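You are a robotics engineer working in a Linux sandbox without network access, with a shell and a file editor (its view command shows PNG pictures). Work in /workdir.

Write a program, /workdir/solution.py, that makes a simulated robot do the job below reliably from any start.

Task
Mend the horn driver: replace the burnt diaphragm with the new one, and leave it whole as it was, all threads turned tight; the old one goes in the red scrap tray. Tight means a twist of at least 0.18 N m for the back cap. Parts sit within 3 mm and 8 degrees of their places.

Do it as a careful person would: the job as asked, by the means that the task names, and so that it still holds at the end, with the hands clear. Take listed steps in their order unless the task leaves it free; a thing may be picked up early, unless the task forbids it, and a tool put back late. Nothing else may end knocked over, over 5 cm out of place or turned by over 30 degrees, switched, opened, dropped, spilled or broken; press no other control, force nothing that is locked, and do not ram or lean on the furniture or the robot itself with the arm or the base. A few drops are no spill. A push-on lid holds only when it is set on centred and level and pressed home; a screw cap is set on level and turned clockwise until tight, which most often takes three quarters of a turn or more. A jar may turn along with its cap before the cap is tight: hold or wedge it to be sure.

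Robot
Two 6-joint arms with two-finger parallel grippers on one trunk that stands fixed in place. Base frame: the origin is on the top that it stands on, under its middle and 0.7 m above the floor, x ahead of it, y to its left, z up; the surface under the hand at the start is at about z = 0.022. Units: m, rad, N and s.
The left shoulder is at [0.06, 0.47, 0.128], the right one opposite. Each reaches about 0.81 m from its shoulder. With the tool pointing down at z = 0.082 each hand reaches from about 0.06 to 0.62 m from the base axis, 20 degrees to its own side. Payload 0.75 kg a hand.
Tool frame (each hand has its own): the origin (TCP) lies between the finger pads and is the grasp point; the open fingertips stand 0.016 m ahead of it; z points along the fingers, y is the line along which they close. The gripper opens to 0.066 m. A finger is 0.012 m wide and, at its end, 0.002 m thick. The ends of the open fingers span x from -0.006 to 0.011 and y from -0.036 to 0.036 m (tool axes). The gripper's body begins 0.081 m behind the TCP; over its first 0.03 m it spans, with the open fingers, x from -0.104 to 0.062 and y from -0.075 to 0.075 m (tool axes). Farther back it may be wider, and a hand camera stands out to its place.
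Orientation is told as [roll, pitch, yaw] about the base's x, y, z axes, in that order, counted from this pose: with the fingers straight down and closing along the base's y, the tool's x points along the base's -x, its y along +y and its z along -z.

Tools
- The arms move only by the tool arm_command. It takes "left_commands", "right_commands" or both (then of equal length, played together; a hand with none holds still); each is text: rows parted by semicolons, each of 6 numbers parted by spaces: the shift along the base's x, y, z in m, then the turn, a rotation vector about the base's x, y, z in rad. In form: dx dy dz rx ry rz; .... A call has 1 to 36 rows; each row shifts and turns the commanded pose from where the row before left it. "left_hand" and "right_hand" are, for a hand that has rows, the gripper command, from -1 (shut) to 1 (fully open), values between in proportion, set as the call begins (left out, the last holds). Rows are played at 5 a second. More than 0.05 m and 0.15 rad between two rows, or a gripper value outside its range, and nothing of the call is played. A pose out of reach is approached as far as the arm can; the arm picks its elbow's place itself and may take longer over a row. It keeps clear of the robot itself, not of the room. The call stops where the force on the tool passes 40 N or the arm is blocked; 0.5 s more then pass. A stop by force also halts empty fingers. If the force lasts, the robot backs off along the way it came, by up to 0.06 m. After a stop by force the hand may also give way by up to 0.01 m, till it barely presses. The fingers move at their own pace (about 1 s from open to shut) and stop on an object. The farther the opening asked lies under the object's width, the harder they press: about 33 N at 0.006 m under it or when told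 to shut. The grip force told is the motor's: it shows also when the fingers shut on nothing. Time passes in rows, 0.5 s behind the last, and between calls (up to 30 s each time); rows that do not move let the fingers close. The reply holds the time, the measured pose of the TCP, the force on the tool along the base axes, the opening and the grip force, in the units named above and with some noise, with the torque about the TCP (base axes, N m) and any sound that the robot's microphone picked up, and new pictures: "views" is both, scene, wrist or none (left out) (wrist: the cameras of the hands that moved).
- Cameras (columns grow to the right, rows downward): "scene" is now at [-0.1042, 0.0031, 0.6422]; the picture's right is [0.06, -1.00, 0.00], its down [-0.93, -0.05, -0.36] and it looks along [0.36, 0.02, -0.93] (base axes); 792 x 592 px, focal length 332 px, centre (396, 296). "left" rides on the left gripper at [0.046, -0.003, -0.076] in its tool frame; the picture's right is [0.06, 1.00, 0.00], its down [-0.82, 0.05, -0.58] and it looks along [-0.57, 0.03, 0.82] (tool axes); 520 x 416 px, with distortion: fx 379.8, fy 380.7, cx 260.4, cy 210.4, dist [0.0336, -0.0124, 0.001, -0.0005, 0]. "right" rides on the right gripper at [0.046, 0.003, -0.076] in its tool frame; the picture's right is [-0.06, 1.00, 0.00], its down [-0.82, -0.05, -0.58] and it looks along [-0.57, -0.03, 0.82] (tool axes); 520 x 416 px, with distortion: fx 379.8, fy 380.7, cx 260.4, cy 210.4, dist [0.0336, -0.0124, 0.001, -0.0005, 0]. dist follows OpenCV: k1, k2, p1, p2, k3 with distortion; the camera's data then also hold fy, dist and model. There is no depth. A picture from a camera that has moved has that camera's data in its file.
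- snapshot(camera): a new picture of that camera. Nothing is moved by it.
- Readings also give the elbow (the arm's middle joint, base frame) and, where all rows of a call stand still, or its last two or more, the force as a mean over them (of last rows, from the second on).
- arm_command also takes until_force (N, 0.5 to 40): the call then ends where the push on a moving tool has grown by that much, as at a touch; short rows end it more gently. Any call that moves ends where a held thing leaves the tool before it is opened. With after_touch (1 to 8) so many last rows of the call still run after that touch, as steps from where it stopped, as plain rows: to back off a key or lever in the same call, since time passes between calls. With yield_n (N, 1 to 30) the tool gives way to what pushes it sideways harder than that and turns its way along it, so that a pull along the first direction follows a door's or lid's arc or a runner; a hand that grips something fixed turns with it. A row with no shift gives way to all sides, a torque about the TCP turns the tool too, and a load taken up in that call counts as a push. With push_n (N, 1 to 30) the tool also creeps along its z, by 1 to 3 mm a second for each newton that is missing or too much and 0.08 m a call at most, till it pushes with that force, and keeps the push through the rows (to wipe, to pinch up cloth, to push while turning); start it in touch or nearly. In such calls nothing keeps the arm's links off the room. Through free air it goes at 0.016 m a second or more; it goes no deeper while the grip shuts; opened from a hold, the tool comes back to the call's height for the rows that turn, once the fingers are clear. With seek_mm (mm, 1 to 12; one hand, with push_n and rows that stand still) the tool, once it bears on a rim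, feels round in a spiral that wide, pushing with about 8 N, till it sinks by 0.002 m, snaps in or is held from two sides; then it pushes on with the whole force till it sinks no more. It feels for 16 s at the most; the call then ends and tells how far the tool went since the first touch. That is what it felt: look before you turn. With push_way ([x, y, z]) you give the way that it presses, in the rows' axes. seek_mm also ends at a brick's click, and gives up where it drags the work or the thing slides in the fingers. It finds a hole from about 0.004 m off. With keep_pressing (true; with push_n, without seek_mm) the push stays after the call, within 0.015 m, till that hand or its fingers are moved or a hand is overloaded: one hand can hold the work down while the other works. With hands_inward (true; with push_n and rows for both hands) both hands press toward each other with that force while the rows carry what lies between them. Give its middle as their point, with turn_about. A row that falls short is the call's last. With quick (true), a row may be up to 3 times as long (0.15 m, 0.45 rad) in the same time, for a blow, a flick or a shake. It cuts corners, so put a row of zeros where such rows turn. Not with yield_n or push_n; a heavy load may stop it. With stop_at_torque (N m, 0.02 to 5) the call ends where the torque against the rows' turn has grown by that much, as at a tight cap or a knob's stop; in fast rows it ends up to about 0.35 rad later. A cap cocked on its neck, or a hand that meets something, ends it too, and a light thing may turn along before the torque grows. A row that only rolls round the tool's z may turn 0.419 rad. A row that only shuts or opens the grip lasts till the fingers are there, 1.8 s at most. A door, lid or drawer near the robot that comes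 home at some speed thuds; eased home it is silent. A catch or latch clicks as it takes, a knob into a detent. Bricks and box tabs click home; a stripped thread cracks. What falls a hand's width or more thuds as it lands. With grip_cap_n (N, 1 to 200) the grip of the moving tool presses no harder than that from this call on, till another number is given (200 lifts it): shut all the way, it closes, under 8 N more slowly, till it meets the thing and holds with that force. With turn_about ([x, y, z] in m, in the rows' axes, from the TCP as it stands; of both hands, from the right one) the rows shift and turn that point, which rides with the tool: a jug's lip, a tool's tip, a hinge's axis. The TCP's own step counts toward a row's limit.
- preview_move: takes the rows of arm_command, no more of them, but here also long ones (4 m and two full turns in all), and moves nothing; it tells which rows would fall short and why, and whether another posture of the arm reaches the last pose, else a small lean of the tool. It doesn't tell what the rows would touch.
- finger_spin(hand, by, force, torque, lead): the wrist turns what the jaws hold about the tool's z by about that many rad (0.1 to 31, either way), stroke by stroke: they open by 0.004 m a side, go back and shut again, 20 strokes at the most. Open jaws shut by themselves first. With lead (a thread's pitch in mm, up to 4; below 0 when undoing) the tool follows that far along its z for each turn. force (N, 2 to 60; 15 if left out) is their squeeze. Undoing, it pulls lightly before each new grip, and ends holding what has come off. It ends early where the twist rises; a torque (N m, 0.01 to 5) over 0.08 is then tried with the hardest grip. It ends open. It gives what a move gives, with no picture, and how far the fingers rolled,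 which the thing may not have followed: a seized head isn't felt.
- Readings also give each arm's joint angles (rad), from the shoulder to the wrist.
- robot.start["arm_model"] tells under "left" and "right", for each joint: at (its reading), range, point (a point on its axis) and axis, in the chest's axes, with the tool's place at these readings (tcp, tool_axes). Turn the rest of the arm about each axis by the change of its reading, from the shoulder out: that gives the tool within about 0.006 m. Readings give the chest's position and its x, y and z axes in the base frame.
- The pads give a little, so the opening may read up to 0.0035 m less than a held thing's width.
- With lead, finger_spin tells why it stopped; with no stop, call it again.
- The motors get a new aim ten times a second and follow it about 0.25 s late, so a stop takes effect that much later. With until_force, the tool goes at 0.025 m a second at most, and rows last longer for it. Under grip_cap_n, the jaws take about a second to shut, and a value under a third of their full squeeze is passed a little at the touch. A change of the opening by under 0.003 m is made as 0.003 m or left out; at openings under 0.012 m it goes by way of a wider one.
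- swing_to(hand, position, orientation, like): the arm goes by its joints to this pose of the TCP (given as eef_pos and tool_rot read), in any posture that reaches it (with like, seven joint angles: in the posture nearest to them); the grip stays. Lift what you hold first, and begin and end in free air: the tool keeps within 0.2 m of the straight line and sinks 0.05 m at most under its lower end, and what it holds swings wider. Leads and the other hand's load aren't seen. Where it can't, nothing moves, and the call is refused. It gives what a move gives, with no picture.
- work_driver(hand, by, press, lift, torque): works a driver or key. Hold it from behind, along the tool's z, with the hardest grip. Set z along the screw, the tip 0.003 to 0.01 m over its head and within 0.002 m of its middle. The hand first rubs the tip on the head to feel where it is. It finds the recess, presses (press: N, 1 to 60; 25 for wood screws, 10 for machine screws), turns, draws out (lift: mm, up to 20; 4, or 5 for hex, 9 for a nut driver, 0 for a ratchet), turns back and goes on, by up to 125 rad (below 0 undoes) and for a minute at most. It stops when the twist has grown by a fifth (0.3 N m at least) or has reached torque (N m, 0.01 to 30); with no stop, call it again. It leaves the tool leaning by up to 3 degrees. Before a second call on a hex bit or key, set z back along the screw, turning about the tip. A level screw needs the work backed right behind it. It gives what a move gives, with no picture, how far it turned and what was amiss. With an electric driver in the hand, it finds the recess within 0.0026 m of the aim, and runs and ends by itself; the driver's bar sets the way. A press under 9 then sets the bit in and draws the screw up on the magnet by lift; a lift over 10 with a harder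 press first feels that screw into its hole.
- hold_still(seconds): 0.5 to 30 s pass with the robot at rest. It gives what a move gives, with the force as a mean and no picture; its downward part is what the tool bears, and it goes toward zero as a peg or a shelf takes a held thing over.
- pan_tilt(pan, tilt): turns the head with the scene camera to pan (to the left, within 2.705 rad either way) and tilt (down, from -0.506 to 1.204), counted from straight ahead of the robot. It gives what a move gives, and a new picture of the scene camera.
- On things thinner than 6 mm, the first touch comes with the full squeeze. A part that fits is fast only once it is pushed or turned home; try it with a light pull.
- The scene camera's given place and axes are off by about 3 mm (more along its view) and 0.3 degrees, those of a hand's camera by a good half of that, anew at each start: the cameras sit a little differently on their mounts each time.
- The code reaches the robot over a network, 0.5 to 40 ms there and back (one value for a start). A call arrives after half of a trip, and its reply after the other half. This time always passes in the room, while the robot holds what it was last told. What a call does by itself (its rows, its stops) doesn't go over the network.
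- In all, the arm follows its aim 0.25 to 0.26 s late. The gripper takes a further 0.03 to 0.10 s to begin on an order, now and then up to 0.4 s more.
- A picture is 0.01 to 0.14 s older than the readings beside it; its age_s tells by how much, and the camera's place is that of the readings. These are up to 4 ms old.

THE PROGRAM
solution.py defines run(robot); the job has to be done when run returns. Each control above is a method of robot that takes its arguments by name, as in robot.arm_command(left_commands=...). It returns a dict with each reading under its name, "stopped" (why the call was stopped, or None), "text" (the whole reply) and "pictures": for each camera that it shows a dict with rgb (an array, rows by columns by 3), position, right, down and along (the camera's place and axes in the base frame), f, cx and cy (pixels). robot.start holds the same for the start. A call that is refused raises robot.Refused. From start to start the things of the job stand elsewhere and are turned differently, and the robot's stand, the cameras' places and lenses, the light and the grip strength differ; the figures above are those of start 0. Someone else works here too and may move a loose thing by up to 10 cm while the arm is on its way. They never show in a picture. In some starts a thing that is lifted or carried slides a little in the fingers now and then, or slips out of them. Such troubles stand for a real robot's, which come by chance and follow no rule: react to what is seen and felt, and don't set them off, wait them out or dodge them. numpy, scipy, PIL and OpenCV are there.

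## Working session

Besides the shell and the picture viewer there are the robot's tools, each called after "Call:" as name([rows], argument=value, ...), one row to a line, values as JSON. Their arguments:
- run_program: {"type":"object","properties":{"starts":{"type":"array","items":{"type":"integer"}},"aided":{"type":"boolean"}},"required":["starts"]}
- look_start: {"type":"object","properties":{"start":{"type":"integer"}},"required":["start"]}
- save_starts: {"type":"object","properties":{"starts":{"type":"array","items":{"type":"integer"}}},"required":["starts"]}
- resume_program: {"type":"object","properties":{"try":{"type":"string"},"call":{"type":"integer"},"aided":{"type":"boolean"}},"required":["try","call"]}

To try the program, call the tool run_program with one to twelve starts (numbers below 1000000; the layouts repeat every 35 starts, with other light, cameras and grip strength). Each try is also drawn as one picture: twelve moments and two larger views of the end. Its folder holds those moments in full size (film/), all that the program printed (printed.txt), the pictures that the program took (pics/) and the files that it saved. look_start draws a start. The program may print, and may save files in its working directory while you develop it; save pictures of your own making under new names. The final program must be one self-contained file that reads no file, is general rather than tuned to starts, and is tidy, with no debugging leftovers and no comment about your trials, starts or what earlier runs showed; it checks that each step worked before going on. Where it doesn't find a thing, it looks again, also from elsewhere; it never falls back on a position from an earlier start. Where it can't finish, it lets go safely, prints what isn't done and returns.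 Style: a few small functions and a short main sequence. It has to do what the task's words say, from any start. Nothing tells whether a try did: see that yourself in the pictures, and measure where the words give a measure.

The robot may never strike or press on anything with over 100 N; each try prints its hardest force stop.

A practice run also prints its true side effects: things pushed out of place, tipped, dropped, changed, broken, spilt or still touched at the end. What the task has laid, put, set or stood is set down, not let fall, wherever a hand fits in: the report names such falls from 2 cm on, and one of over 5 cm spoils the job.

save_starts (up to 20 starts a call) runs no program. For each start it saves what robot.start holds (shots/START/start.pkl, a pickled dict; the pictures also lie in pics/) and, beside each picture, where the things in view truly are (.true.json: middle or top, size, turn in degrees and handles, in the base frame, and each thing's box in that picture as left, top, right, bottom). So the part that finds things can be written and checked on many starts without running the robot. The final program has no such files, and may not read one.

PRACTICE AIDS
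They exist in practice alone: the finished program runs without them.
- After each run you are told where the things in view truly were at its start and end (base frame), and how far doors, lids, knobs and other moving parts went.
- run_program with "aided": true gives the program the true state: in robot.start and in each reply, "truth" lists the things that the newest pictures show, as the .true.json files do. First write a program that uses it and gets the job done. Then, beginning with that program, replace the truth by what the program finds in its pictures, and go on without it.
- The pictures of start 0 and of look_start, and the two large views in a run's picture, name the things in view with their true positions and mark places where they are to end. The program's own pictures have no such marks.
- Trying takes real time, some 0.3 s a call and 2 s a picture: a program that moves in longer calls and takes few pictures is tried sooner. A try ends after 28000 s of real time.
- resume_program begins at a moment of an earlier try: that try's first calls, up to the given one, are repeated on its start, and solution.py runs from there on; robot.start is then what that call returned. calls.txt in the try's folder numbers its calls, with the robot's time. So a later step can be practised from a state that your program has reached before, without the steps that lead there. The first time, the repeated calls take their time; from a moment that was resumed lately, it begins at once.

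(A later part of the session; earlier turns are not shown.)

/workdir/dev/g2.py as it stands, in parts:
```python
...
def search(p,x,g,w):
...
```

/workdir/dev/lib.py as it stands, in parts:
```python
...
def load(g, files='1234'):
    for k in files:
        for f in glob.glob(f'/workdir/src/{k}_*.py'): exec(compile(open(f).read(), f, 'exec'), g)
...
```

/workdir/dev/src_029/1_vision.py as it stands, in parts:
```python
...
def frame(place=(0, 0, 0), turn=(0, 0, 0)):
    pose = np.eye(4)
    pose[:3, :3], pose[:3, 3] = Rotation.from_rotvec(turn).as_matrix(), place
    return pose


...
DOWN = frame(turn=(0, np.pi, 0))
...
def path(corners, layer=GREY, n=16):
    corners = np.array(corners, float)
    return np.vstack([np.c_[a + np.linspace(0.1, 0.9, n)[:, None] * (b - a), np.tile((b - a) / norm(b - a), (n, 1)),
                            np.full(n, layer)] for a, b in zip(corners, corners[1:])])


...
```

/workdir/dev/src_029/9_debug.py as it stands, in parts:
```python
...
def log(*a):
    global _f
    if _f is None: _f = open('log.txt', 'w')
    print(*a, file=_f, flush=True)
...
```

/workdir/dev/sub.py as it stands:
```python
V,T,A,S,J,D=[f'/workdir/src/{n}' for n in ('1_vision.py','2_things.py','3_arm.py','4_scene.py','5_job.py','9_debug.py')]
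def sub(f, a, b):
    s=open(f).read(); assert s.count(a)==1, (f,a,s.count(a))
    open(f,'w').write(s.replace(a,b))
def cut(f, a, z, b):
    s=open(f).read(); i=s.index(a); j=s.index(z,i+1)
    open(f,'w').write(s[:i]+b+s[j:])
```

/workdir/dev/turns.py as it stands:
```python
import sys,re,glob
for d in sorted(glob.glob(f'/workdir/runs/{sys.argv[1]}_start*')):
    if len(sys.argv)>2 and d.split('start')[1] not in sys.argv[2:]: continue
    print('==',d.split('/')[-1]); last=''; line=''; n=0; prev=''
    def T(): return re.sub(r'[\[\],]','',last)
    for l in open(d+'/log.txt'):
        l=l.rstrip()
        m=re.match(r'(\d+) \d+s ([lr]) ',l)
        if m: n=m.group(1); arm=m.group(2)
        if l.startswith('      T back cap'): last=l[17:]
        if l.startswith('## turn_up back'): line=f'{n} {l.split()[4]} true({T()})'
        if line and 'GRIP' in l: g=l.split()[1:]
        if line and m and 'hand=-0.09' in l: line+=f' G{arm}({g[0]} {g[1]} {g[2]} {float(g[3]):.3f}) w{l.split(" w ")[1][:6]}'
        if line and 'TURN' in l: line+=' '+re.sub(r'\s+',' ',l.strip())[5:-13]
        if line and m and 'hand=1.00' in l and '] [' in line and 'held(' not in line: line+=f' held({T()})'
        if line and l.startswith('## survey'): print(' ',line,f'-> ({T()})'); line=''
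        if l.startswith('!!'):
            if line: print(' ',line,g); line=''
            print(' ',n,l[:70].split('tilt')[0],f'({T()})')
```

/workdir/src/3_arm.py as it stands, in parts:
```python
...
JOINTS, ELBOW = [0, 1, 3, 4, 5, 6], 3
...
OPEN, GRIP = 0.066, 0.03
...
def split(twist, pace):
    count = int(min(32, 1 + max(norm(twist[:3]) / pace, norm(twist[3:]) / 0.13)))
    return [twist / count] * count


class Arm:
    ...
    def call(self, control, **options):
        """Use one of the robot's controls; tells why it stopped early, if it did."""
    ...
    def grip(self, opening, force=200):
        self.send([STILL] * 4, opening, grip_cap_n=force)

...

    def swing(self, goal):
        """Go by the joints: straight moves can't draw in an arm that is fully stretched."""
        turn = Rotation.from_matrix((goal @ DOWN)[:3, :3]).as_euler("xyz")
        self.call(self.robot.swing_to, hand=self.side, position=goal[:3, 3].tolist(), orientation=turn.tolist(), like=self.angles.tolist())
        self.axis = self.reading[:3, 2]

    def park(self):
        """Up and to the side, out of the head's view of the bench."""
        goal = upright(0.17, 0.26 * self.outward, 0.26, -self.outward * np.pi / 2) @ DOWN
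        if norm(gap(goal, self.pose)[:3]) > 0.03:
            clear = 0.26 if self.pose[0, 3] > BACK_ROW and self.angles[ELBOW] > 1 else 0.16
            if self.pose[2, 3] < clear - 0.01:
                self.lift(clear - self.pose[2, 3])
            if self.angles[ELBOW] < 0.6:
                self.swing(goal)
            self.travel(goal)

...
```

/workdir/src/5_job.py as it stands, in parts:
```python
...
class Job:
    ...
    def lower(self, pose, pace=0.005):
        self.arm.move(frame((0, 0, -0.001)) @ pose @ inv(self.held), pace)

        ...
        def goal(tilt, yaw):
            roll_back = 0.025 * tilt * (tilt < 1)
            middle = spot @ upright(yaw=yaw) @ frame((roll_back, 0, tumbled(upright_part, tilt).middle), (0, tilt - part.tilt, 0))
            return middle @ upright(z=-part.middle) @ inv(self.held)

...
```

Call:
run_program(starts=[123,21,15,122,120,4], aided=true)

```text
start 123: the program crashed; ended at 235 s after 141 calls; force stops 0; side effects: none; picture: runs/033_start123/film.png
truly, at the start (base frame, m): new diaphragm middle [0.174, 0.149, 0.01], turned -97.0 degrees; back cap middle [0.14, -0.05, 0.067], turned -90.0 degrees; scrap top [0.111, -0.265, 0.004], turned -84.0 degrees; radio volume knob middle [0.341, 0.11, 0.106], turned to 0.0 degrees (shut 0.0, open 270.0); radio tuning knob middle [0.341, 0.133, 0.106], turned to 0.0 degrees (shut 0.0, open 270.0); amplifier board middle [0.356, -0.003, 0.066], turned -90.0 degrees; radio tone knob middle [0.341, 0.156, 0.106], turned to 0.0 degrees (shut 0.0, open 270.0); blue amplifier lead middle [0.401, 0.009, 0.054]; three-inch woofer middle [0.399, -0.056, 0.067], turned -78.0 degrees; small transformer middle [0.468, -0.007, 0.063], turned -132.0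 degrees; terminal tag middle [0.364, -0.082, 0.051], turned -40.0 degrees; square speaker box middle [0.405, -0.047, 0.026], turned -90.0 degrees; red crocodile clip middle [0.482, -0.046, 0.053], turned 118.0 degrees; portable radio middle [0.365, 0.196, 0.057], turned -90.0 degrees; small dusty driver middle [0.551, 0.061, 0.075], turned -130.0 degrees; round lamp plate middle [0.549, -0.023, 0.068], turned -90.0 degrees
truly, at the end (base frame, m): new diaphragm middle [0.174, 0.149, 0.01], turned -97.0 degrees; clamp ring middle [0.14, -0.05, 0.069], turned -90.0 degrees; back cap middle [0.3, -0.216, 0.023], turned 55.0 degrees; burnt diaphragm middle [0.14, -0.05, 0.059], turned -90.0 degrees; scrap top [0.111, -0.265, 0.004], turned -84.0 degrees; horn driver magnet middle [0.14, -0.05, 0.036], turned -90.0 degrees; terminal tag middle [0.364, -0.082, 0.051], turned -40.0 degrees; red scrap tray middle [0.111, -0.265, 0.013], turned -84.0 degrees; three-inch woofer middle [0.399, -0.056, 0.067], turned -78.0 degrees; amplifier board middle [0.356, -0.003, 0.066], turned -90.0 degrees; square speaker box middle [0.405, -0.047, 0.026], turned -90.0 degrees; black speaker wire middle [0.409, -0.242, 0.024]; red speaker wire middle [0.409, -0.246, 0.024]; black rubber strip middle [0.248, -0.349, 0.002], turned -89.0 degrees; pink repair ticket middle [0.29, -0.338, 0.001], its own corners [[0.301, -0.302, 0.0], [0.253, -0.337, 0.0], [0.279, -0.374, 0.0], [0.327, -0.339, 0.0]], 100% lying open; right bench drawer middle [0.125, -0.12, -0.103], slid to 0.0 (shut 0.0, open 0.28)
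truly, parts that move: radio volume knob turns from 0 (shut) to 270 (open) degrees: 0 at the start, 0 to 0 on the way, 0 at the end; radio tuning knob turns from 0 (shut) to 270 (open) degrees: 0 at the start, 0 to 0 on the way, 0 at the end; radio tone knob turns from 0 (shut) to 270 (open) degrees: 0 at the start, 0 to 0 on the way, 0 at the end; left bench drawer slides from 0 (shut) to 280 (open) mm: 0 at the start, 0 to 0 on the way, 0 at the end; right bench drawer slides from 0 (shut) to 280 (open) mm: 0 at the start, 0 to 0 on the way, 0 at the end
.py", line 1231, in g
    return f(self, *a, **k)
  File "solution.py", line 1112, in turn_up
    self.let_go(frame((0, 0, -0.005)) @ goal(*way) @ self.held)
    ~~~~~~~~~~~^^^^^^^^^^^^^^^^^^^^^^^^^^^^^^^^^^^^^^^^^^^^^^^^
  File "solution.py", line 942, in let_go
    self.lower(pose)
    ~~~~~~~~~~^^^^^^
  File "solution.py", line 938, in lower
    self.arm.move(frame((0, 0, -0.001)) @ pose @ inv(self.held), pace)
    ~~~~~~~~~~~~~^^^^^^^^^^^^^^^^^^^^^^^^^^^^^^^^^^^^^^^^^^^^^^^^^^^^^
  File "solution.py", line 496, in move
    self.send([self.lead(steps), *split(self.jacobian() @ steps, pace), STILL, -self.lead(steps)])
    ~~~~~~~~~^^^^^^^^^^^^^^^^^^^^^^^^^^^^^^^^^^^^^^^^^^^^^^^^^^^^^^^^^^^^^^^^^^^^^^^^^^^^^^^^^^^^^
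  File "solution.py", line 464, in send
    raise Trouble(stopped)
<run_path>.Trouble: stopped in row 7 (right hand): the held thing left the tool; the commanded pose is now the measured one

During handling of the above exception, another exception occurred:

Traceback (most recent call last):
  File "solution.py", line 1249, in run
    try: _run(_Robot(robot))
         ~~~~^^^^^^^^^^^^^^^
  File "solution.py", line 1274, in _run
    log('!! TROUBLE', t); job.free_hand()
                          ~~~~~~~~~~~~~^^
  File "solution.py", line 1231, in g
    return f(self, *a, **k)
  File "solution.py", line 1131, in free_hand
    self.carry(spot)
    ~~~~~~~~~~^^^^^^
  File "solution.py", line 935, in carry
    self.arm.go_over(frame((0, 0, 0.03)) @ goal, PIN_TOP + 0.018 + goal[2, 3] - place[2])
    ~~~~~~~~~~~~~~~~^^^^^^^^^^^^^^^^^^^^^^^^^^^^^^^^^^^^^^^^^^^^^^^^^^^^^^^^^^^^^^^^^^^^^
  File "solution.py", line 560, in go_over
    self.travel(placed(goal, (*goal[:2, 3], height)))
    ~~~~~~~~~~~^^^^^^^^^^^^^^^^^^^^^^^^^^^^^^^^^^^^^^
  File "solution.py", line 488, in travel
    self.roll(turn)
    ~~~~~~~~~^^^^^^
  File "solution.py", line 515, in roll
    self.send([np.r_[-self.axis * rise, -self.axis * angle] / count] * count + [STILL], **options)
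    ~~~~~~~~~^^^^^^^^^^^^^^^^^^^^^^^^^^^^^^^^^^^^^^^^^^^^^^^^^^^^^^^^^^^^^^^^^^^^^^^^^^^^^^^^^^^^^
  File "solution.py", line 464, in send
    raise Trouble(stopped)
<run_path>.Trouble: stopped in row 9 (right hand): the held thing left the tool; the commanded pose is now the measured one

start 21: the program ran to its end; ended at 903 s after 554 calls; force stops 0; side effects: none; picture: runs/033_start21/film.png
truly, at the start (base frame, m): new diaphragm middle [0.204, 0.083, 0.01], turned -97.0 degrees; back cap middle [0.14, -0.05, 0.067], turned -90.0 degrees; scrap top [0.151, -0.271, 0.004], turned -64.0 degrees; subwoofer cabinet middle [0.407, -0.373, 0.109], turned -54.0 degrees; radio volume knob middle [0.341, 0.11, 0.106], turned to 0.0 degrees (shut 0.0, open 270.0); amplifier board middle [0.356, -0.003, 0.066], turned -90.0 degrees; radio tuning knob middle [0.341, 0.133, 0.106], turned to 0.0 degrees (shut 0.0, open 270.0); three-inch woofer middle [0.399, -0.056, 0.067], turned -78.0 degrees; terminal tag middle [0.364, -0.082, 0.051], turned -40.0 degrees; blue amplifier lead middle [0.401, 0.009, 0.054]; radio tone knob middle [0.341, 0.156, 0.106], turned to 0.0 degrees (shut 0.0, open 270.0); short cream wire middle [0.409, -0.099, 0.051], turned -90.0 degrees; square speaker box middle [0.405, -0.047, 0.026], turned -90.0 degrees; small transformer middle [0.468, -0.007, 0.063], turned -132.0 degrees; horn driver magnet middle [0.14, -0.05, 0.036], turned -90.0 degrees; red crocodile clip middle [0.482, -0.046, 0.053], turned 118.0 degrees
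truly, at the end (base frame, m): new diaphragm middle [0.204, 0.083, 0.01], turned -97.0 degrees; clamp ring middle [0.14, -0.05, 0.069], turned -90.0 degrees; back cap middle [0.249, -0.133, 0.023], turned -1.0 degrees; burnt diaphragm middle [0.14, -0.05, 0.059], turned -90.0 degrees; scrap top [0.151, -0.271, 0.004], turned -64.0 degrees; red scrap tray middle [0.151, -0.271, 0.013], turned -64.0 degrees; radio tone knob middle [0.341, 0.156, 0.106], turned to 0.0 degrees (shut 0.0, open 270.0); radio tuning knob middle [0.341, 0.133, 0.106], turned to 0.0 degrees (shut 0.0, open 270.0); radio volume knob middle [0.341, 0.11, 0.106], turned to 0.0 degrees (shut 0.0, open 270.0); black rubber strip middle [0.248, -0.349, 0.002], turned -89.0 degrees; white parts tray middle [0.174, 0.125, 0.007], turned -97.0 degrees; pink repair ticket middle [0.29, -0.338, 0.001], its own corners [[0.301, -0.302, 0.0], [0.252, -0.337, 0.0], [0.279, -0.374, 0.0], [0.327, -0.339, 0.0]], 100% lying open; portable radio middle [0.365, 0.196, 0.057], turned -90.0 degrees; subwoofer cabinet middle [0.407, -0.373, 0.109], turned -54.0 degrees; horn driver magnet middle [0.14, -0.05, 0.036], turned -90.0 degrees; blue cable hank middle [0.433, 0.256, 0.062], turned -90.0 degrees
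truly, parts that move: radio volume knob turns from 0 (shut) to 270 (open) degrees: 0 at the start, 0 to 0 on the way, 0 at the end; radio tuning knob turns from 0 (shut) to 270 (open) degrees: 0 at the start, 0 to 0 on the way, 0 at the end; radio tone knob turns from 0 (shut) to 270 (open) degrees: 0 at the start, 0 to 0 on the way, 0 at the end; right bench drawer slides from 0 (shut) to 280 (open) mm: 0 at the start, 0 to 0 on the way, 0 at the end
upright 0
upright 0
upright 0

start 15: the program ran to its end; ended at 929 s after 575 calls; force stops 0; side effects: none; picture: runs/033_start15/film.png
truly, at the start (base frame, m): new diaphragm middle [0.12, 0.14, 0.01], turned -107.0 degrees; back cap middle [0.14, -0.05, 0.067], turned -90.0 degrees; scrap top [0.127, -0.22, 0.004], turned -123.0 degrees; radio volume knob middle [0.341, 0.11, 0.106], turned to 0.0 degrees (shut 0.0, open 270.0); radio tuning knob middle [0.341, 0.133, 0.106], turned to 0.0 degrees (shut 0.0, open 270.0); amplifier board middle [0.356, -0.003, 0.066], turned -90.0 degrees; radio tone knob middle [0.341, 0.156, 0.106], turned to 0.0 degrees (shut 0.0, open 270.0); blue amplifier lead middle [0.401, 0.009, 0.054]; three-inch woofer middle [0.399, -0.056, 0.067], turned -78.0 degrees; small transformer middle [0.468, -0.007, 0.063], turned -132.0 degrees; terminal tag middle [0.364, -0.082, 0.051], turned -40.0 degrees; subwoofer cabinet middle [0.407, -0.373, 0.109], turned -54.0 degrees; square speaker box middle [0.405, -0.047, 0.026], turned -90.0 degrees; short cream wire middle [0.409, -0.099, 0.051], turned -90.0 degrees; red crocodile clip middle [0.482, -0.046, 0.053], turned 118.0 degrees; white crocodile clip middle [0.483, -0.071, 0.053], turned -82.0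 degrees
truly, at the end (base frame, m): new diaphragm middle [0.12, 0.14, 0.01], turned -107.0 degrees; clamp ring middle [0.14, -0.05, 0.069], turned -90.0 degrees; back cap middle [0.218, -0.135, 0.023], turned 50.0 degrees; burnt diaphragm middle [0.14, -0.05, 0.059], turned -90.0 degrees; scrap top [0.127, -0.22, 0.004], turned -123.0 degrees; radio tone knob middle [0.341, 0.156, 0.106], turned to 0.0 degrees (shut 0.0, open 270.0); red scrap tray middle [0.127, -0.22, 0.013], turned -123.0 degrees; radio tuning knob middle [0.341, 0.133, 0.106], turned to 0.0 degrees (shut 0.0, open 270.0); radio volume knob middle [0.341, 0.11, 0.106], turned to 0.0 degrees (shut 0.0, open 270.0); white parts tray middle [0.098, 0.186, 0.007], turned -107.0 degrees; black rubber strip middle [0.248, -0.349, 0.002], turned -89.0 degrees; pink repair ticket middle [0.29, -0.338, 0.001], its own corners [[0.301, -0.302, 0.0], [0.252, -0.337, 0.0], [0.279, -0.374, 0.0], [0.327, -0.339, 0.0]], 100% lying open; portable radio middle [0.365, 0.196, 0.057], turned -90.0 degrees; subwoofer cabinet middle [0.407, -0.373, 0.109], turned -54.0 degrees; horn driver magnet middle [0.14, -0.05, 0.036], turned -90.0 degrees; blue cable hank middle [0.433, 0.256, 0.062], turned -90.0 degrees
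truly, parts that move: radio volume knob turns from 0 (shut) to 270 (open) degrees: 0 at the start, 0 to 0 on the way, 0 at the end; radio tuning knob turns from 0 (shut) to 270 (open) degrees: 0 at the start, 0 to 0 on the way, 0 at the end; radio tone knob turns from 0 (shut) to 270 (open) degrees: 0 at the start, 0 to 0 on the way, 0 at the end; right bench drawer slides from 0 (shut) to 280 (open) mm: 0 at the start, 0 to 0 on the way, 0 at the end
upright 1
upright 0
upright 0

start 122: the program ran to its end; ended at 990 s after 620 calls; force stops 0; side effects: none; picture: runs/033_start122/film.png
truly, at the start (base frame, m): new diaphragm middle [0.11, 0.187, 0.01], turned -108.0 degrees; back cap middle [0.14, 0.0, 0.067], turned -90.0 degrees; scrap top [0.077, -0.145, 0.004], turned -100.0 degrees; radio tuning knob middle [0.341, 0.183, 0.106], turned to 0.0 degrees (shut 0.0, open 270.0); radio volume knob middle [0.341, 0.16, 0.106], turned to 0.0 degrees (shut 0.0, open 270.0); radio tone knob middle [0.341, 0.206, 0.106], turned to 0.0 degrees (shut 0.0, open 270.0); radio mode slider middle [0.34, 0.245, 0.104], slid to 0.0 (shut 0.0, open 0.012); terminal tag middle [0.364, -0.032, 0.051], turned -40.0 degrees; three-inch woofer middle [0.399, -0.006, 0.067], turned -78.0 degrees; short cream wire middle [0.409, -0.049, 0.051], turned -90.0 degrees; portable radio middle [0.365, 0.246, 0.057], turned -90.0 degrees; black speaker wire middle [0.409, -0.192, 0.024]; amplifier board middle [0.356, 0.047, 0.066], turned -90.0 degrees; red speaker wire middle [0.409, -0.196, 0.024]; square speaker box middle [0.405, 0.003, 0.026], turned -90.0 degrees; white crocodile clip middle [0.483, -0.021, 0.053], turned -82.0 degrees
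truly, at the end (base frame, m): new diaphragm middle [0.11, 0.187, 0.01], turned -108.0 degrees; clamp ring middle [0.14, 0.0, 0.069], turned -90.0 degrees; back cap middle [0.245, -0.082, 0.023], turned 24.0 degrees; burnt diaphragm middle [0.14, 0.0, 0.059], turned -90.0 degrees; scrap top [0.077, -0.145, 0.004], turned -100.0 degrees; radio mode slider middle [0.34, 0.245, 0.104], slid to 0.0 (shut 0.0, open 0.012); radio tone knob middle [0.341, 0.206, 0.106], turned to 0.0 degrees (shut 0.0, open 270.0); radio tuning knob middle [0.341, 0.183, 0.106], turned to 0.0 degrees (shut 0.0, open 270.0); radio volume knob middle [0.341, 0.16, 0.106], turned to 0.0 degrees (shut 0.0, open 270.0); black rubber strip middle [0.248, -0.299, 0.002], turned -89.0 degrees; white parts tray middle [0.089, 0.234, 0.007], turned -108.0 degrees; pink repair ticket middle [0.29, -0.288, 0.001], its own corners [[0.301, -0.252, 0.0], [0.252, -0.287, 0.0], [0.279, -0.324, 0.0], [0.327, -0.289, 0.0]], 100% lying open; portable radio middle [0.365, 0.246, 0.057], turned -90.0 degrees; red scrap tray middle [0.077, -0.145, 0.013], turned -100.0 degrees; subwoofer cabinet middle [0.407, -0.323, 0.109], turned -54.0 degrees; blue cable hank middle [0.433, 0.306, 0.062], turned -90.0 degrees
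truly, parts that move: radio tuning knob turns from 0 (shut) to 270 (open) degrees: 0 at the start, 0 to 0 on the way, 0 at the end; radio volume knob turns from 0 (shut) to 270 (open) degrees: 0 at the start, 0 to 0 on the way, 0 at the end; radio tone knob turns from 0 (shut) to 270 (open) degrees: 0 at the start, 0 to 0 on the way, 0 at the end; radio mode slider slides from 0 (shut) to 12 (open) mm: 0 at the start, 0 to 0 on the way, 0 at the end; right bench drawer slides from 0 (shut) to 280 (open) mm: 0 at the start, 0 to 0 on the way, 0 at the end
upright 0
upright 0
upright 1

start 120: the program ran to its end; ended at 963 s after 603 calls; force stops 0; side effects: none; picture: runs/033_start120/film.png
truly, at the start (base frame, m): new diaphragm middle [0.12, 0.14, 0.01], turned -107.0 degrees; back cap middle [0.14, -0.05, 0.067], turned -90.0 degrees; scrap top [0.127, -0.22, 0.004], turned -123.0 degrees; radio volume knob middle [0.341, 0.11, 0.106], turned to 0.0 degrees (shut 0.0, open 270.0); radio tuning knob middle [0.341, 0.133, 0.106], turned to 0.0 degrees (shut 0.0, open 270.0); radio tone knob middle [0.341, 0.156, 0.106], turned to 0.0 degrees (shut 0.0, open 270.0); amplifier board middle [0.356, -0.003, 0.066], turned -90.0 degrees; blue amplifier lead middle [0.401, 0.009, 0.054]; three-inch woofer middle [0.399, -0.056, 0.067], turned -78.0 degrees; small transformer middle [0.468, -0.007, 0.063], turned -132.0 degrees; subwoofer cabinet middle [0.407, -0.373, 0.109], turned -54.0 degrees; terminal tag middle [0.364, -0.082, 0.051], turned -40.0 degrees; square speaker box middle [0.405, -0.047, 0.026], turned -90.0 degrees; short cream wire middle [0.409, -0.099, 0.051], turned -90.0 degrees; red crocodile clip middle [0.482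, -0.046, 0.053], turned 118.0 degrees; portable radio middle [0.365, 0.196, 0.057], turned -90.0 degrees
truly, at the end (base frame, m): new diaphragm middle [0.12, 0.14, 0.01], turned -107.0 degrees; clamp ring middle [0.14, -0.051, 0.069], turned -89.0 degrees; back cap middle [0.245, -0.13, 0.023], turned 163.0 degrees; burnt diaphragm middle [0.14, -0.05, 0.059], turned -90.0 degrees; scrap top [0.127, -0.22, 0.004], turned -123.0 degrees; radio tone knob middle [0.341, 0.156, 0.106], turned to 0.0 degrees (shut 0.0, open 270.0); red scrap tray middle [0.127, -0.22, 0.013], turned -123.0 degrees; radio tuning knob middle [0.341, 0.133, 0.106], turned to 0.0 degrees (shut 0.0, open 270.0); radio volume knob middle [0.341, 0.11, 0.106], turned to 0.0 degrees (shut 0.0, open 270.0); white parts tray middle [0.098, 0.186, 0.007], turned -107.0 degrees; black rubber strip middle [0.248, -0.349, 0.002], turned -89.0 degrees; pink repair ticket middle [0.29, -0.338, 0.001], its own corners [[0.301, -0.302, 0.0], [0.252, -0.337, 0.0], [0.279, -0.374, 0.0], [0.327, -0.339, 0.0]], 100% lying open; portable radio middle [0.365, 0.196, 0.057], turned -90.0 degrees; subwoofer cabinet middle [0.407, -0.373, 0.109], turned -54.0 degrees; horn driver magnet middle [0.14, -0.051, 0.036], turned -91.0 degrees; blue cable hank middle [0.433, 0.256, 0.062], turned -90.0 degrees
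truly, parts that move: radio volume knob turns from 0 (shut) to 270 (open) degrees: 0 at the start, 0 to 0 on the way, 0 at the end; radio tuning knob turns from 0 (shut) to 270 (open) degrees: 0 at the start, 0 to 0 on the way, 0 at the end; radio tone knob turns from 0 (shut) to 270 (open) degrees: 0 at the start, 0 to 0 on the way, 0 at the end; right bench drawer slides from 0 (shut) to 280 (open) mm: 0 at the start, 0 to 0 on the way, 0 at the end
upright 0
upright 1
upright 1

start 4: the program ran to its end; ended at 1088 s after 661 calls; force stops 0; side effects: none; picture: runs/033_start4/film.png
truly, at the start (base frame, m): new diaphragm middle [0.134, 0.13, 0.01], turned -107.0 degrees; back cap middle [0.14, -0.05, 0.067], turned -90.0 degrees; scrap top [0.127, -0.25, 0.004], turned -81.0 degrees; radio volume knob middle [0.341, 0.11, 0.106], turned to 0.0 degrees (shut 0.0, open 270.0); subwoofer cabinet middle [0.407, -0.373, 0.109], turned -54.0 degrees; radio tuning knob middle [0.341, 0.133, 0.106], turned to 0.0 degrees (shut 0.0, open 270.0); amplifier board middle [0.356, -0.003, 0.066], turned -90.0 degrees; radio tone knob middle [0.341, 0.156, 0.106], turned to 0.0 degrees (shut 0.0, open 270.0); three-inch woofer middle [0.399, -0.056, 0.067], turned -78.0 degrees; blue amplifier lead middle [0.401, 0.009, 0.054]; terminal tag middle [0.364, -0.082, 0.051], turned -40.0 degrees; pink repair ticket middle [0.29, -0.338, 0.001], its own corners [[0.301, -0.302, 0.0], [0.252, -0.337, 0.0], [0.279, -0.374, 0.0], [0.327, -0.339, 0.0]], 100% lying open; black rubber strip middle [0.248, -0.349, 0.002], turned -89.0 degrees; red speaker wire middle [0.409, -0.246, 0.024]; black speaker wire middle [0.409, -0.242, 0.024]; small transformer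 middle [0.468, -0.007, 0.063], turned -132.0 degrees
truly, at the end (base frame, m): new diaphragm middle [0.134, 0.13, 0.01], turned -107.0 degrees; clamp ring middle [0.14, -0.05, 0.069], turned -90.0 degrees; back cap middle [0.249, -0.134, 0.023], turned -157.0 degrees; burnt diaphragm middle [0.14, -0.05, 0.059], turned -90.0 degrees; scrap top [0.127, -0.25, 0.004], turned -81.0 degrees; radio tone knob middle [0.341, 0.156, 0.106], turned to 0.0 degrees (shut 0.0, open 270.0); red scrap tray middle [0.127, -0.25, 0.013], turned -81.0 degrees; radio tuning knob middle [0.341, 0.133, 0.106], turned to 0.0 degrees (shut 0.0, open 270.0); radio volume knob middle [0.341, 0.11, 0.106], turned to 0.0 degrees (shut 0.0, open 270.0); white parts tray middle [0.111, 0.177, 0.007], turned -107.0 degrees; black rubber strip middle [0.248, -0.349, 0.002], turned -89.0 degrees; pink repair ticket middle [0.29, -0.338, 0.001], its own corners [[0.301, -0.302, 0.0], [0.252, -0.337, 0.0], [0.279, -0.374, 0.0], [0.327, -0.339, 0.0]], 100% lying open; portable radio middle [0.365, 0.196, 0.057], turned -90.0 degrees; subwoofer cabinet middle [0.407, -0.373, 0.109], turned -54.0 degrees; blue cable hank middle [0.433, 0.256, 0.062], turned -90.0 degrees; horn driver magnet middle [0.14, -0.05, 0.036], turned -90.0 degrees
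truly, parts that move: radio volume knob turns from 0 (shut) to 270 (open) degrees: 0 at the start, 0 to 0 on the way, 0 at the end; radio tuning knob turns from 0 (shut) to 270 (open) degrees: 0 at the start, 0 to 0 on the way, 0 at the end; radio tone knob turns from 0 (shut) to 270 (open) degrees: 0 at the start, 0 to 0 on the way, 0 at the end; right bench drawer slides from 0 (shut) to 280 (open) mm: 0 at the start, 0 to 0 on the way, 0 at the end; radio mode slider slides from 0 (shut) to 12 (open) mm: 0 at the start, 0 to 0 on the way, 0 at the end
upright 2
upright 1
upright 0
```

```bash
cd /workdir; for s in 123 21 15 4; do sed -n 2,7p runs/033_start$s/log.txt | grep -E "^[12] " | cut -c1-200; done; python dev/turns.py 033 | grep -v "DROP\|UPRIGHT" | sed -E 's/ +/ /g; s/true//; s/Gr\([^)]*\) w[0-9.]+ held/held/; s/\[[0-9. -]+\] \[/[/; s/ w0[0-9.]+//; s/0\.//g' | cut -c1-150; grep -v "see \|miss" runs/033_start123/log.txt | tail -22 | cut -c1-210
```

```text
1 swing_to {'hand': 'left', 'position': [0.17, 0.26, 0.26], 'orientation': [0.0, -2.220446049250313e-16, -1.5707963267948963], 'like': [0.984, 0.901, 0.0, 0.183, 0.0, 2.105, 0.977]} None
2 6s l d[-119.3 215.1 -76.4 163.2 69.6 -86.8] -> [288.9 45.4 337.7] [-77.1 162.2] -1.491 F 1.0 -2.0 1.8 Mz 0.03 w 0.066 0.1 stopped in row 11 (left hand): the arm was blocked; the commanded pose is no
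1 swing_to {'hand': 'left', 'position': [0.17, 0.26, 0.26], 'orientation': [0.0, -2.220446049250313e-16, -1.5707963267948963], 'like': [1.122, 0.873, 0.0, 0.19, 0.002, 2.1, 1.115]} None
2 3s l d[-0.2 0.5 3.1 -18.0 -7.0 -4.9] -> [170.2 259.2 259.2] [-0.0 -2.0] -1.574 F 1.5 -2.7 1.2 Mz -0.01 w 0.0659 0.1 
1 swing_to {'hand': 'left', 'position': [0.17, 0.26, 0.26], 'orientation': [0.0, -2.220446049250313e-16, -1.5707963267948963], 'like': [0.983, 0.831, 0.0, 0.262, 0.0, 2.066, 0.977]} None
2 3s l d[-1.8 0.7 3.2 -14.0 -7.0 -6.9] -> [170.0 259.7 259.3] [-0.0 -2.0] -1.571 F 1.6 -3.9 3.0 Mz 0.02 w 0.0659 0.1 
1 swing_to {'hand': 'left', 'position': [0.17, 0.26, 0.26], 'orientation': [0.0, -2.220446049250313e-16, -1.5707963267948963], 'like': [1.1, 0.709, 0.0, 0.372, 0.0, 2.079, 1.094]} None
2 3s l d[-0.7 1.4 3.9 -21.0 -9.0 -1.9] -> [170.1 259.7 259.9] [-2.0 2.0] -1.571 F 1.2 -3.3 2.4 Mz 0.0 w 0.0661 0.0 
== 033_start120
 96 2.70 (227 -11 023 32.0 180) Gr(2.28 0 3 1.008) [1.57 31] 1.99 held(24 -13 03 -73.0 90) -> (241 -131 03 -73.0 90)
 142 1.57 (241 -131 03 -73.0 90) Gr(3 0 0 1.008) [7 31] 2.00 held(247 -126 035 -64.0 33) -> (238 -127 023 -68.0 0)
 240 3.14 (263 -115 023 -149.0 180) Gr(-2.75 -2.75 6 1.007) [1.57 31] 1.988 ['-2.75', '-2.75', '6', '1.0074']
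 266 !! TROUBLE stopped in row 16 (right hand): the held thing left the too (267 -12 023 -145.0 180)
 283 3.14 (267 -12 023 -145.0 180) Gr(-2.74 0 6 1.003) [1.57 31] 1.988 held(234 -131 03 111.0 89) -> (235 -132 03 107.0 90)
 327 1.57 (235 -132 03 107.0 90) Gr(31 0 0 1.008) [7 31] 2.000 held(247 -125 035 -178.0 33) -> (238 -13 023 -176.0 0)
 418 3.14 (211 -116 023 -141.0 180) ['3.14', '-3.14', '6', '1.0028']
 438 !! TROUBLE the hand is blocked (211 -115 023 -140 180)
 452 3.14 (211 -115 023 -140 180) Gr(2.36 2.36 3 1.008) [3.14 2.27] 1.97 held(23 -138 023 -146.0 180) -> (23 -138 023 -146.0 180)
 502 3.14 (23 -138 023 -146.0 180) Gr(3.06 79 6 1.008) [1.57 31] 1.988 held(235 -132 03 108.0 89) -> (236 -134 03 107.0 90)
 548 1.57 (236 -134 03 107.0 90) Gr(29 0 0 1.008) [7 31] 2.000 held(247 -128 034 159.0 28) -> (245 -13 023 163.0 0)
== 033_start122
 104 3.14 (215 -012 023 -45.0 180) Gr(3.14 -3.14 3 1.008) [3.14 2.33] 1.97 held(231 -087 023 -88.0 180) -> (231 -087 023 -88.0 180)
 154 3.14 (231 -087 023 -88.0 180) Gr(3.11 79 6 1.008) [1.57 36] 1.986 held(237 -085 03 109.0 89) -> (237 -084 03 109.0 90)
 208 1.57 (237 -084 03 109.0 90) Gr(34 0 0 1.008) [7 36] 2.001 held(243 -084 028 97.0 12) -> (247 -085 023 99.0 0)
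 303 3.14 (224 -061 023 -37.0 180) Gr(-3.14 -3.14 3 1.008) [3.14 2.33] 1.97 held(229 -086 023 -84.0 179) -> (23 -085 023 -83.0 180)
 351 3.14 (23 -085 023 -83.0 180) Gr(3.11 79 6 1.008) [1.57 36] 1.984 held(237 -087 03 108.0 89) -> (237 -087 03 109.0 90)
 400 1.57 (237 -087 03 109.0 90) Gr(33 0 0 1.008) [7 36] 2.001 held(247 -081 033 98.0 26) -> (232 -086 023 93.0 0)
 498 2.70 (261 -049 023 4.0 180) ['1.58', '0', '3', '9712']
 504 !! TROUBLE there is no room for the hand at the back cap (261 -049 023 4.0 180)
 521 3.14 (261 -049 023 4.0 180) Gr(-2.86 1.96 6 1.008) [1.57 36] 1.98 held(238 -085 03 109.0 90) -> (238 -085 03 109.0 90)
 567 1.57 (238 -085 03 109.0 90) Gr(34 0 0 1.008) [7 36] 2.001 held(243 -084 03 30 15) -> (245 -082 023 24.0 0)
== 033_start123
 2 !! TROUBLE stopped in row 11 (left hand): the arm was blocked; the com (14 -05 067 -90 0)
 101 3.14 (24 -147 023 31.0 180) Gr(3.14 -3.14 6 1.008) [1.57 31] 1.989 Gr(3.14 -3.14 6 1.008) w0591 ['3.14', '-3.14', '6', '1.008']
 139 !! TROUBLE stopped in row 7 (right hand): the held thing left the tool (237 -144 03 -75.0 89)
== 033_start15
 90 3.14 (225 -11 023 32.0 180) ['3.14', '-3.14', '3', '1.008']
 96 !! TROUBLE the back cap is not where it should be (245 -016 023 31.0 180)
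 118 3.14 (245 -016 023 31.0 180) Gr(2.75 2.75 6 1.008) [1.57 3 ] 1.987 held(234 -133 03 -73.0 89) -> (284 -117 023 -100 180)
 176 3.14 (284 -117 023 -100 180) Gr(3.05 2.75 6 992) [1.57 3 ] 1.9 held(25 -127 03 108.0 90) -> (25 -127 03 108.0 90)
 224 1.57 (25 -127 03 108.0 90) Gr(31 0 0 1.008) [7 3] 1.999 held(248 -13 034 117.0 28) -> (242 -132 023 118.0 0)
 317 3.14 (223 -13 023 -48.0 180) Gr(-3.14 -3.14 6 1.008) [1.57 3 ] 1.988 held(235 -132 03 105.0 90) -> (235 -13 03 106.0 90)
 367 1.57 (235 -13 03 106.0 90) Gr(26 0 0 1.008) [7 3] 2.00 held(246 -13 035 71.0 31) -> (22 -143 023 57.0 0)
 476 2.70 (214 -097 029 -46.0 159) Gr(3.13 0 6 1.006) [ 1.57 -1 ] 1.992 held(237 -138 03 85.0 89) -> (237 -137 03 85.0 90)
 525 1.57 (237 -137 03 85.0 90) Gr(-09 0 0 1.008) [7 3] 1.999 held(249 -128 036 61.0 39) -> (218 -135 023 50 0)
== 033_start21
 90 3.14 (256 -101 023 71.0 180) Gr(-2.75 -2.75 6 1.008) [1.57 32] 1.989 held(246 -135 03 -74.0 89) -> (292 -121 023 -102.0 180)
 149 3.14 (292 -121 023 -102.0 180) Gr(3.07 2.75 6 994) [1.57 32] 1.99 held(246 -134 03 106.0 90) -> (246 -134 03 106.0 90)
 193 1.57 (246 -134 03 106.0 90) Gr(3 0 0 1.008) [7 32] 2.00 held(256 -13 034 117.0 30) -> (253 -13 023 118.0 0)
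 299 2.70 (216 -085 028 -111.0 160) Gr(-3.11 0 6 1.005) [ 1.57 -07] 1.992 held(244 -135 03 85.0 89) -> (245 -132 03 85.0 90)
 349 1.57 (245 -132 03 85.0 90) Gr(-08 0 0 1.008) [ 7 -07] 1.997 held(254 -137 031 92.0 19) -> (262 -14 023 97.0 0)
 452 3.14 (233 -134 023 -15.0 180) Gr(3.14 -3.14 6 1.008) [1.57 32] 1.989 held(246 -132 03 105.0 90) -> (246 -132 03 106.0 90)
 500 1.57 (246 -132 03 106.0 90) Gr(29 0 0 1.008) [ 7 -07] 1.997 held(252 -136 031 4.0 18) -> (249 -133 023 -1.0 0)
== 033_start4
 93 2.70 (27 -115 023 117.0 180) ['-1.42', '-3.14', '-6', '972']
 100 !! TROUBLE the back cap is not where it should be (27 -115 023 117.0 180)
 117 3.14 (27 -115 023 117.0 180) Gr(-2.99 1.57 6 1.005) [1.57 31] 1.985 Gr(-2.99 1.57 6 1.005) w0595 ['-2.99', '1.57', '6', '1.0048']
 153 !! TROUBLE stopped in row 7 (right hand): the held thing left the tool (228 -132 03 -70 90)
 182 3.14 (215 -133 023 106.0 180) Gr(-2.64 39 6 1.005) [1.57 31] 1.985 held(228 -134 03 -71.0 90) -> (228 -134 03 -71.0 90)
 237 1.57 (228 -134 03 -71.0 90) Gr(33 0 0 1.008) [7 31] 1.998 held(237 -129 031 -58.0 19) -> (247 -126 023 -58.0 0)
 337 3.14 (234 -141 023 131.0 180) Gr(3.14 -3.14 6 1.008) [1.57 31] 1.986 Gr(3.14 -3.14 6 1.008) w0592 ['3.14', '-3.14', '6', '1.008']
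 372 !! TROUBLE stopped in row 7 (right hand): the held thing left the tool (23 -134 03 -72.0 89)
 399 3.14 (214 -134 023 130 180) Gr(-2.63 39 6 1.008) [1.57 31] 1.985 held(228 -133 03 -70 89) -> (228 -133 03 -70 90)
 448 1.57 (228 -133 03 -70 90) Gr(34 0 0 1.008) [7 31] 1.998 held(238 -131 03 -80 18) -> (249 -127 023 -80 0)
 547 3.14 (214 -14 023 148.0 180) Gr(3.14 -3.14 6 1.007) [1.57 31] 1.986 held(228 -133 03 -72.0 89) -> (23 -135 03 -71.0 90)
 606 1.57 (23 -135 03 -71.0 90) Gr(33 0 0 1.008) [ 7 -08] 1.99 held(243 -133 032 -148.0 21) -> (249 -134 023 -157.0 0)
      T back cap [0.236, -0.14, 0.132] -78.0 92
133 219s r d[-2.4 -0.9 -84.4 -1.8 -2.6 4.5] -> [227.9 -145.5 63.4] [-802.7 -202.1] 0.243 F -0.8 1.3 1.5 Mz -0.16 w 0.0582 32.7  stops so far: 1
      T back cap [0.235, -0.141, 0.055] -78.0 92
134 220s r d[1.0 2.3 6.8 20.6 -2.2 -4.4] -> [228.1 -145.3 62.7] [-804.5 -201.5] 0.237 F 0.6 0.4 -2.6 Mz 0.1 w 0.0582 32.6  stops so far: 1
      T back cap [0.235, -0.141, 0.054] -78.0 91
135 222s r d[-0.5 -1.4 -17.6 -28.6 -0.2 -5.5] -> [227.5 -145.9 46.2] [-803.4 -188.5] 0.279 F 0.3 -0.4 -1.3 Mz 0.07 w 0.0582 32.7  stops so far: 1
      T back cap [0.234, -0.142, 0.037] -78.0 92
136 223s r d[-0.2 -0.8 -0.6 0.1 3.4 -5.2] -> [226.9 -147.7 45.0] [-801.8 -178.3] 0.276 F 0.0 -1.3 -2.9 Mz 0.09 w 0.0582 32.9  stops so far: 1
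      T back cap [0.234, -0.145, 0.036] -80.0 92
137 224s r d[0.6 0.9 0.7 4.3 -3.6 2.6] -> [227.9 -145.9 46.3] [-803.6 -187.7] 0.278 F -1.2 0.9 -1.8 Mz -0.1 w 0.0582 32.8  stops so far: 1
      T back cap [0.234, -0.142, 0.038] -79.0 92
138 226s r d[0.0 0.0 0.0 0.0 0.0 0.0] ap_n=2.50 hand=-0.09 -> [228.0 -145.5 46.6] [-804.1 -190.0] 0.272 F 0.0 1.7 -2.4 Mz -0.04 w 0.0591 4.3  stops so far: 1
      T back cap [0.235, -0.142, 0.038] -79.0 92
139 228s r d[-0.4 -1.1 -17.5 -6.8 0.5 -13.9] -> [228.4 -148.4 28.3] [-806.8 -166.4] 0.269 F 0.8 -0.1 -1.3 Mz 0.07 w 0.0568 2.4 stopped in row 7 (right hand): the held thing left the tool; the commanded pose is 
      T back cap [0.237, -0.144, 0.03] -75.0 89
!! TROUBLE stopped in row 7 (right hand): the held thing left the tool; the commanded pose is now the measured one
## free_hand
   CARRY [232.0 -138.0 0.0] -3.03 1.0078
140 233s r d[0.0 0.0 98.4 0.0 0.0 0.0] -> [228.6 -147.5 124.1] [-805.9 -163.2] 0.274 F -0.3 2.6 -1.5 Mz -0.02 w 0.0568 2.3  stops so far: 1
      T back cap [0.237, -0.141, 0.127] -82.0 94
141 235s r d[0.0 0.0 0.0 -2375.4 -490.2 1669.5] -> [227.9 -149.4 122.6] [-799.7 -147.8] 3.085 F -0.3 -2.9 -1.1 Mz 0.14 w 0.0462 0.0 stopped in row 9 (right hand): the held thing left the tool; the commanded pos
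      T back cap [0.3, -0.216, 0.023] 55.0 0
```

```bash
cd /workdir; python - <<'EOF'
import pickle,numpy as np
m,rec=pickle.load(open('runs/033_start123/rec.pkl','rb'))
print(rec[0][3]['text'][:900])
for n,name,kw,o in rec[:6]: print(n,name,o['clock'],o['left_joint angles'],o['left_eef_pos'],o['left_contact_force'],o['stopped'])
m,rec=pickle.load(open('runs/033_start21/rec.pkl','rb'))
print([l for l in rec[0][3]['text'].split('\n') if not l.startswith('right')])
EOF
```

```text
clock: 2.6
left_eef_pos: [0.2893, 0.0449, 0.3365]
left_tool_rot: [0.063, -0.166, -1.489]
left_contact_force: [0.9, -2.4, -0.4]
left_moment: [-0.13, -0.1, 0.03]
left_gripper_width: 0.066
left_grip_force: 0.1
left_joint angles: [1.072, 0.719, 0.0, 0.033, 0.012, 2.211, -0.405]
left_elbow: [0.1759, 0.2569, 0.3139]
right_eef_pos: [0.2743, -0.3164, 0.339]
right_tool_rot: [-0.008, 0.009, 0.002]
right_contact_force: [-1.2, -0.9, -1.4]
right_moment: [0.05, -0.04, 0.01]
right_gripper_width: 0.066
right_grip_force: 0.0
right_joint angles: [0.623, -0.244, 0.0, 1.457, -0.002, 1.943, 0.621]
right_elbow: [0.0481, -0.4792, 0.434]
chest position: [0.0001, 0.0, 0.1282]
chest axes: [[1.0, 0.0, 0.0], [0.0, 1.0, 0.0], [0.0, 0.0, 1.0]]
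head pan, tilt: [-0.274, 0.974]
1 swing_to 2.6 [1.072, 0.719, 0.0, 0.033, 0.012, 2.211, -0.405] [0.2893, 0.0449, 0.3365] [0.9, -2.4, -0.4] None
2 arm_command 5.7 [1.072, 0.719, 0.0, 0.03, 0.012, 2.213, -0.405] [0.2889, 0.0454, 0.3377] [1.0, -2.0, 1.8] stopped in row 11 (left hand): the arm was blocked; the commanded pose is now the measured one
3 swing_to 8.4 [1.086, -0.384, 0.0, 1.862, 0.002, 1.677, -0.482] [0.1711, 0.2586, 0.2562] [2.0, -2.7, 2.1] None
4 arm_command 9.2 [1.086, -0.393, 0.0, 1.864, 0.002, 1.679, -0.483] [0.1701, 0.2602, 0.2579] [1.5, -2.0, -1.1] None
5 arm_command 9.9 [1.086, -0.393, 0.0, 1.864, 0.002, 1.679, -0.483] [0.1701, 0.2603, 0.258] [2.1, -3.1, 0.9] None
6 arm_command 13.0 [1.086, -0.394, 0.0, 1.866, 0.002, 1.679, -0.483] [0.1699, 0.2605, 0.2579] [0.9, -1.5, 1.4] None
['clock: 2.6', 'left_eef_pos: [0.1702, 0.2595, 0.2569]', 'left_tool_rot: [-0.007, 0.018, -1.566]', 'left_contact_force: [1.6, -2.4, 2.1]', 'left_moment: [0.11, 0.06, 0.02]', 'left_gripper_width: 0.0659', 'left_grip_force: 0.0', 'left_joint angles: [1.091, -0.384, 0.0, 1.861, -0.002, 1.684, -0.475]', 'left_elbow: [0.0341, 0.5209, 0.4281]', 'chest position: [0.0002, 0.0001, 0.128]', 'chest axes: [[1.0, 0.0, 0.0], [0.0, 1.0, 0.0], [0.0, 0.0, 1.0]]', 'head pan, tilt: [-0.377, 1.115]']
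```

```bash
cd /workdir; python - <<'EOF'
import sys; sys.path.insert(0,'dev')
from sub import *
cut(A,'    def swing(self','    def park(self):','''    def draw_in(self, goal):
        """Bend a fully stretched arm by its joints, as straight moves can't."""
        position, orientation = goal[:3, 3].tolist(), Rotation.from_matrix((goal @ DOWN)[:3, :3]).as_euler("xyz").tolist()
        for _ in range(3):
            if self.angles[ELBOW] < 0.6:
                self.call(self.robot.swing_to, hand=self.side, position=position, orientation=orientation, like=self.angles.tolist())
                self.axis = self.reading[:3, 2]

''')
sub(A,'''            if self.angles[ELBOW] < 0.6:
                self.swing(goal)
''','''            self.draw_in(goal)
''')
sub(J,"frame((0, 0, -0.005)) @ goal(*way) @ self.held","frame((0, 0, -0.003)) @ goal(*way) @ self.held")
sub(J,'''        self.lower(pose)
        self.arm.grip(min(self.part.width + 0.014, OPEN))
        self.lying[self.part.name], self.part = pose, None
''','''        part, self.part = self.part, None
        self.lying[part.name] = pose
        self.lower(pose)
        self.arm.grip(min(part.width + 0.014, OPEN))
''')
EOF
python - <<'EOF'
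import glob,re
for d in sorted(glob.glob('/workdir/runs/03[23]_start*')):
    best={}; T=None
    for l in open(d+'/log.txt'):
        if l.startswith('      T back'): T=l.split()[-1]
        if l.startswith('## sightings'): best={}
        m=re.search(r'see back cap([\d.]+) q ([\d.]+)',l)
        if m: k=m.group(1)[:3]; best[k]=max(best.get(k,0),float(m.group(2)))
        if l.startswith('## turn_up') and T not in('90',) and (T!='180' or best.get('3.1',0)<max(best.values())+0.03): print(d[-7:],T,l.split()[4],best)
EOF
```

```text
tart116 180 3.14 {'3.1': 0.83, '2.7': 0.45, '2.1': 0.61, '1.5': 0.51}
tart116 180 3.14 {'3.1': 0.89, '2.7': 0.58, '2.1': 0.64, '1.5': 0.46}
tart116 180 3.14 {'3.1': 0.83, '2.7': 0.5, '2.1': 0.7, '1.5': 0.41}
tart116 180 3.14 {'3.1': 0.91, '2.7': 0.52, '2.1': 0.59, '1.5': 0.46}
tart116 180 3.14 {'3.1': 0.86, '2.7': 0.51, '2.1': 0.57, '1.5': 0.48}
tart116 180 3.14 {'3.1': 0.83, '2.7': 0.49, '2.1': 0.7, '1.5': 0.43}
tart118 180 3.14 {'3.1': 0.91, '2.7': 0.59, '2.1': 0.63, '1.5': 0.41}
tart118 123 2.17 {'3.1': 0.39, '2.7': 0.39, '2.1': 0.98, '1.5': 0.42}
tart118 180 2.70 {'3.1': 0.2, '2.7': 0.81, '2.1': 0.56, '1.5': 0.46}
tart119 180 3.14 {'3.1': 0.91, '2.7': 0.54, '2.1': 0.61, '1.5': 0.39}
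tart119 180 3.14 {'3.1': 0.78, '2.7': 0.45, '2.1': 0.51, '1.5': 0.42}
tart119 180 3.14 {'3.1': 0.89, '2.7': 0.48, '2.1': 0.6, '1.5': 0.43}
tart119 180 3.14 {'3.1': 0.89, '2.7': 0.53, '2.1': 0.61, '1.5': 0.39}
tart119 180 3.14 {'3.1': 0.72, '2.7': 0.48, '2.1': 0.52, '1.5': 0.38}
tart120 180 3.14 {'3.1': 0.9, '2.7': 0.53, '2.1': 0.63, '1.5': 0.44}
tart120 180 3.14 {'3.1': 0.79, '2.7': 0.54, '2.1': 0.59, '1.5': 0.44}
tart120 180 2.17 {'3.1': 0.17, '2.7': 0.51, '2.1': 0.67, '1.5': 0.31}
tart120 180 3.14 {'3.1': 0.83, '2.7': 0.47, '2.1': 0.53, '1.5': 0.4}
tart120 180 3.14 {'3.1': 0.81, '2.7': 0.43, '2.1': 0.51, '1.5': 0.41}
tart120 180 3.14 {'3.1': 0.88, '2.7': 0.5, '2.1': 0.61, '1.5': 0.51}
tart120 180 3.14 {'3.1': 0.85, '2.7': 0.51, '2.1': 0.56, '1.5': 0.38}
tart122 160 2.70 {'3.1': 0.27, '2.7': 0.63, '2.1': 0.47, '1.5': 0.38}
tart122 180 3.14 {'3.1': 0.71, '2.7': 0.43, '2.1': 0.5, '1.5': 0.36}
tart122 180 3.14 {'3.1': 0.83, '2.7': 0.5, '2.1': 0.52, '1.5': 0.43}
tart122 180 3.14 {'3.1': 0.83, '2.7': 0.49, '2.1': 0.52, '1.5': 0.43}
tart122 180 3.14 {'3.1': 0.82, '2.7': 0.51, '2.1': 0.56, '1.5': 0.43}
tart122 179 3.14 {'3.1': 0.81, '2.7': 0.48, '2.1': 0.57, '1.5': 0.43}
tart120 180 2.70 {'3.1': 0.19, '2.7': 0.69, '2.1': 0.51, '1.5': 0.38}
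tart120 180 3.14 {'3.1': 0.91, '2.7': 0.55, '2.1': 0.56, '1.5': 0.51}
tart120 180 3.14 {'3.1': 0.9, '2.7': 0.56, '2.1': 0.57, '1.5': 0.48}
tart120 180 3.14 {'3.1': 0.81, '2.7': 0.48, '2.1': 0.51, '1.5': 0.42}
tart120 180 3.14 {'3.1': 0.8, '2.7': 0.46, '2.1': 0.53, '1.5': 0.44}
tart120 180 3.14 {'3.1': 0.89, '2.7': 0.47, '2.1': 0.61, '1.5': 0.44}
tart122 180 3.14 {'3.1': 0.74, '2.7': 0.49, '2.1': 0.5, '1.5': 0.43}
tart122 180 3.14 {'3.1': 0.9, '2.7': 0.49, '2.1': 0.54, '1.5': 0.4}
tart122 180 3.14 {'3.1': 0.85, '2.7': 0.54, '2.1': 0.58, '1.5': 0.38}
tart122 180 3.14 {'3.1': 0.86, '2.7': 0.47, '2.1': 0.61, '1.5': 0.39}
tart122 180 2.70 {'3.1': 0.78, '2.7': 0.79, '2.1': 0.58, '1.5': 0.42}
tart122 180 3.14 {'3.1': 0.89, '2.7': 0.55, '2.1': 0.58, '1.5': 0.4}
tart123 180 3.14 {'3.1': 0.92, '2.7': 0.55, '2.1': 0.62, '1.5': 0.41}
start15 180 3.14 {'3.1': 0.85, '2.7': 0.49, '2.1': 0.54, '1.5': 0.34}
start15 180 3.14 {'3.1': 0.93, '2.7': 0.53, '2.1': 0.63, '1.5': 0.38}
start15 180 3.14 {'3.1': 0.88, '2.7': 0.5, '2.1': 0.59, '1.5': 0.38}
start15 180 3.14 {'3.1': 0.83, '2.7': 0.47, '2.1': 0.63, '1.5': 0.44}
start15 159 2.70 {'3.1': 0.37, '2.7': 0.63, '2.1': 0.48, '1.5': 0.37}
start21 180 3.14 {'3.1': 0.89, '2.7': 0.84, '2.1': 0.55, '1.5': 0.42}
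start21 180 3.14 {'3.1': 0.7, '2.7': 0.49, '2.1': 0.47, '1.5': 0.41}
start21 160 2.70 {'3.1': 0.27, '2.7': 0.65, '2.1': 0.41, '1.5': 0.36}
start21 180 3.14 {'3.1': 0.87, '2.7': 0.49, '2.1': 0.6, '1.5': 0.39}
_start4 180 2.70 {'3.1': 0.17, '2.7': 0.72, '2.1': 0.61, '1.5': 0.36}
_start4 180 3.14 {'3.1': 0.91, '2.7': 0.55, '2.1': 0.53, '1.5': 0.5}
_start4 180 3.14 {'3.1': 0.85, '2.7': 0.54, '2.1': 0.58, '1.5': 0.43}
_start4 180 3.14 {'3.1': 0.9, '2.7': 0.52, '2.1': 0.66, '1.5': 0.41}
_start4 180 3.14 {'3.1': 0.86, '2.7': 0.53, '2.1': 0.6, '1.5': 0.44}
_start4 180 3.14 {'3.1': 0.85, '2.7': 0.54, '2.1': 0.62, '1.5': 0.44}
```

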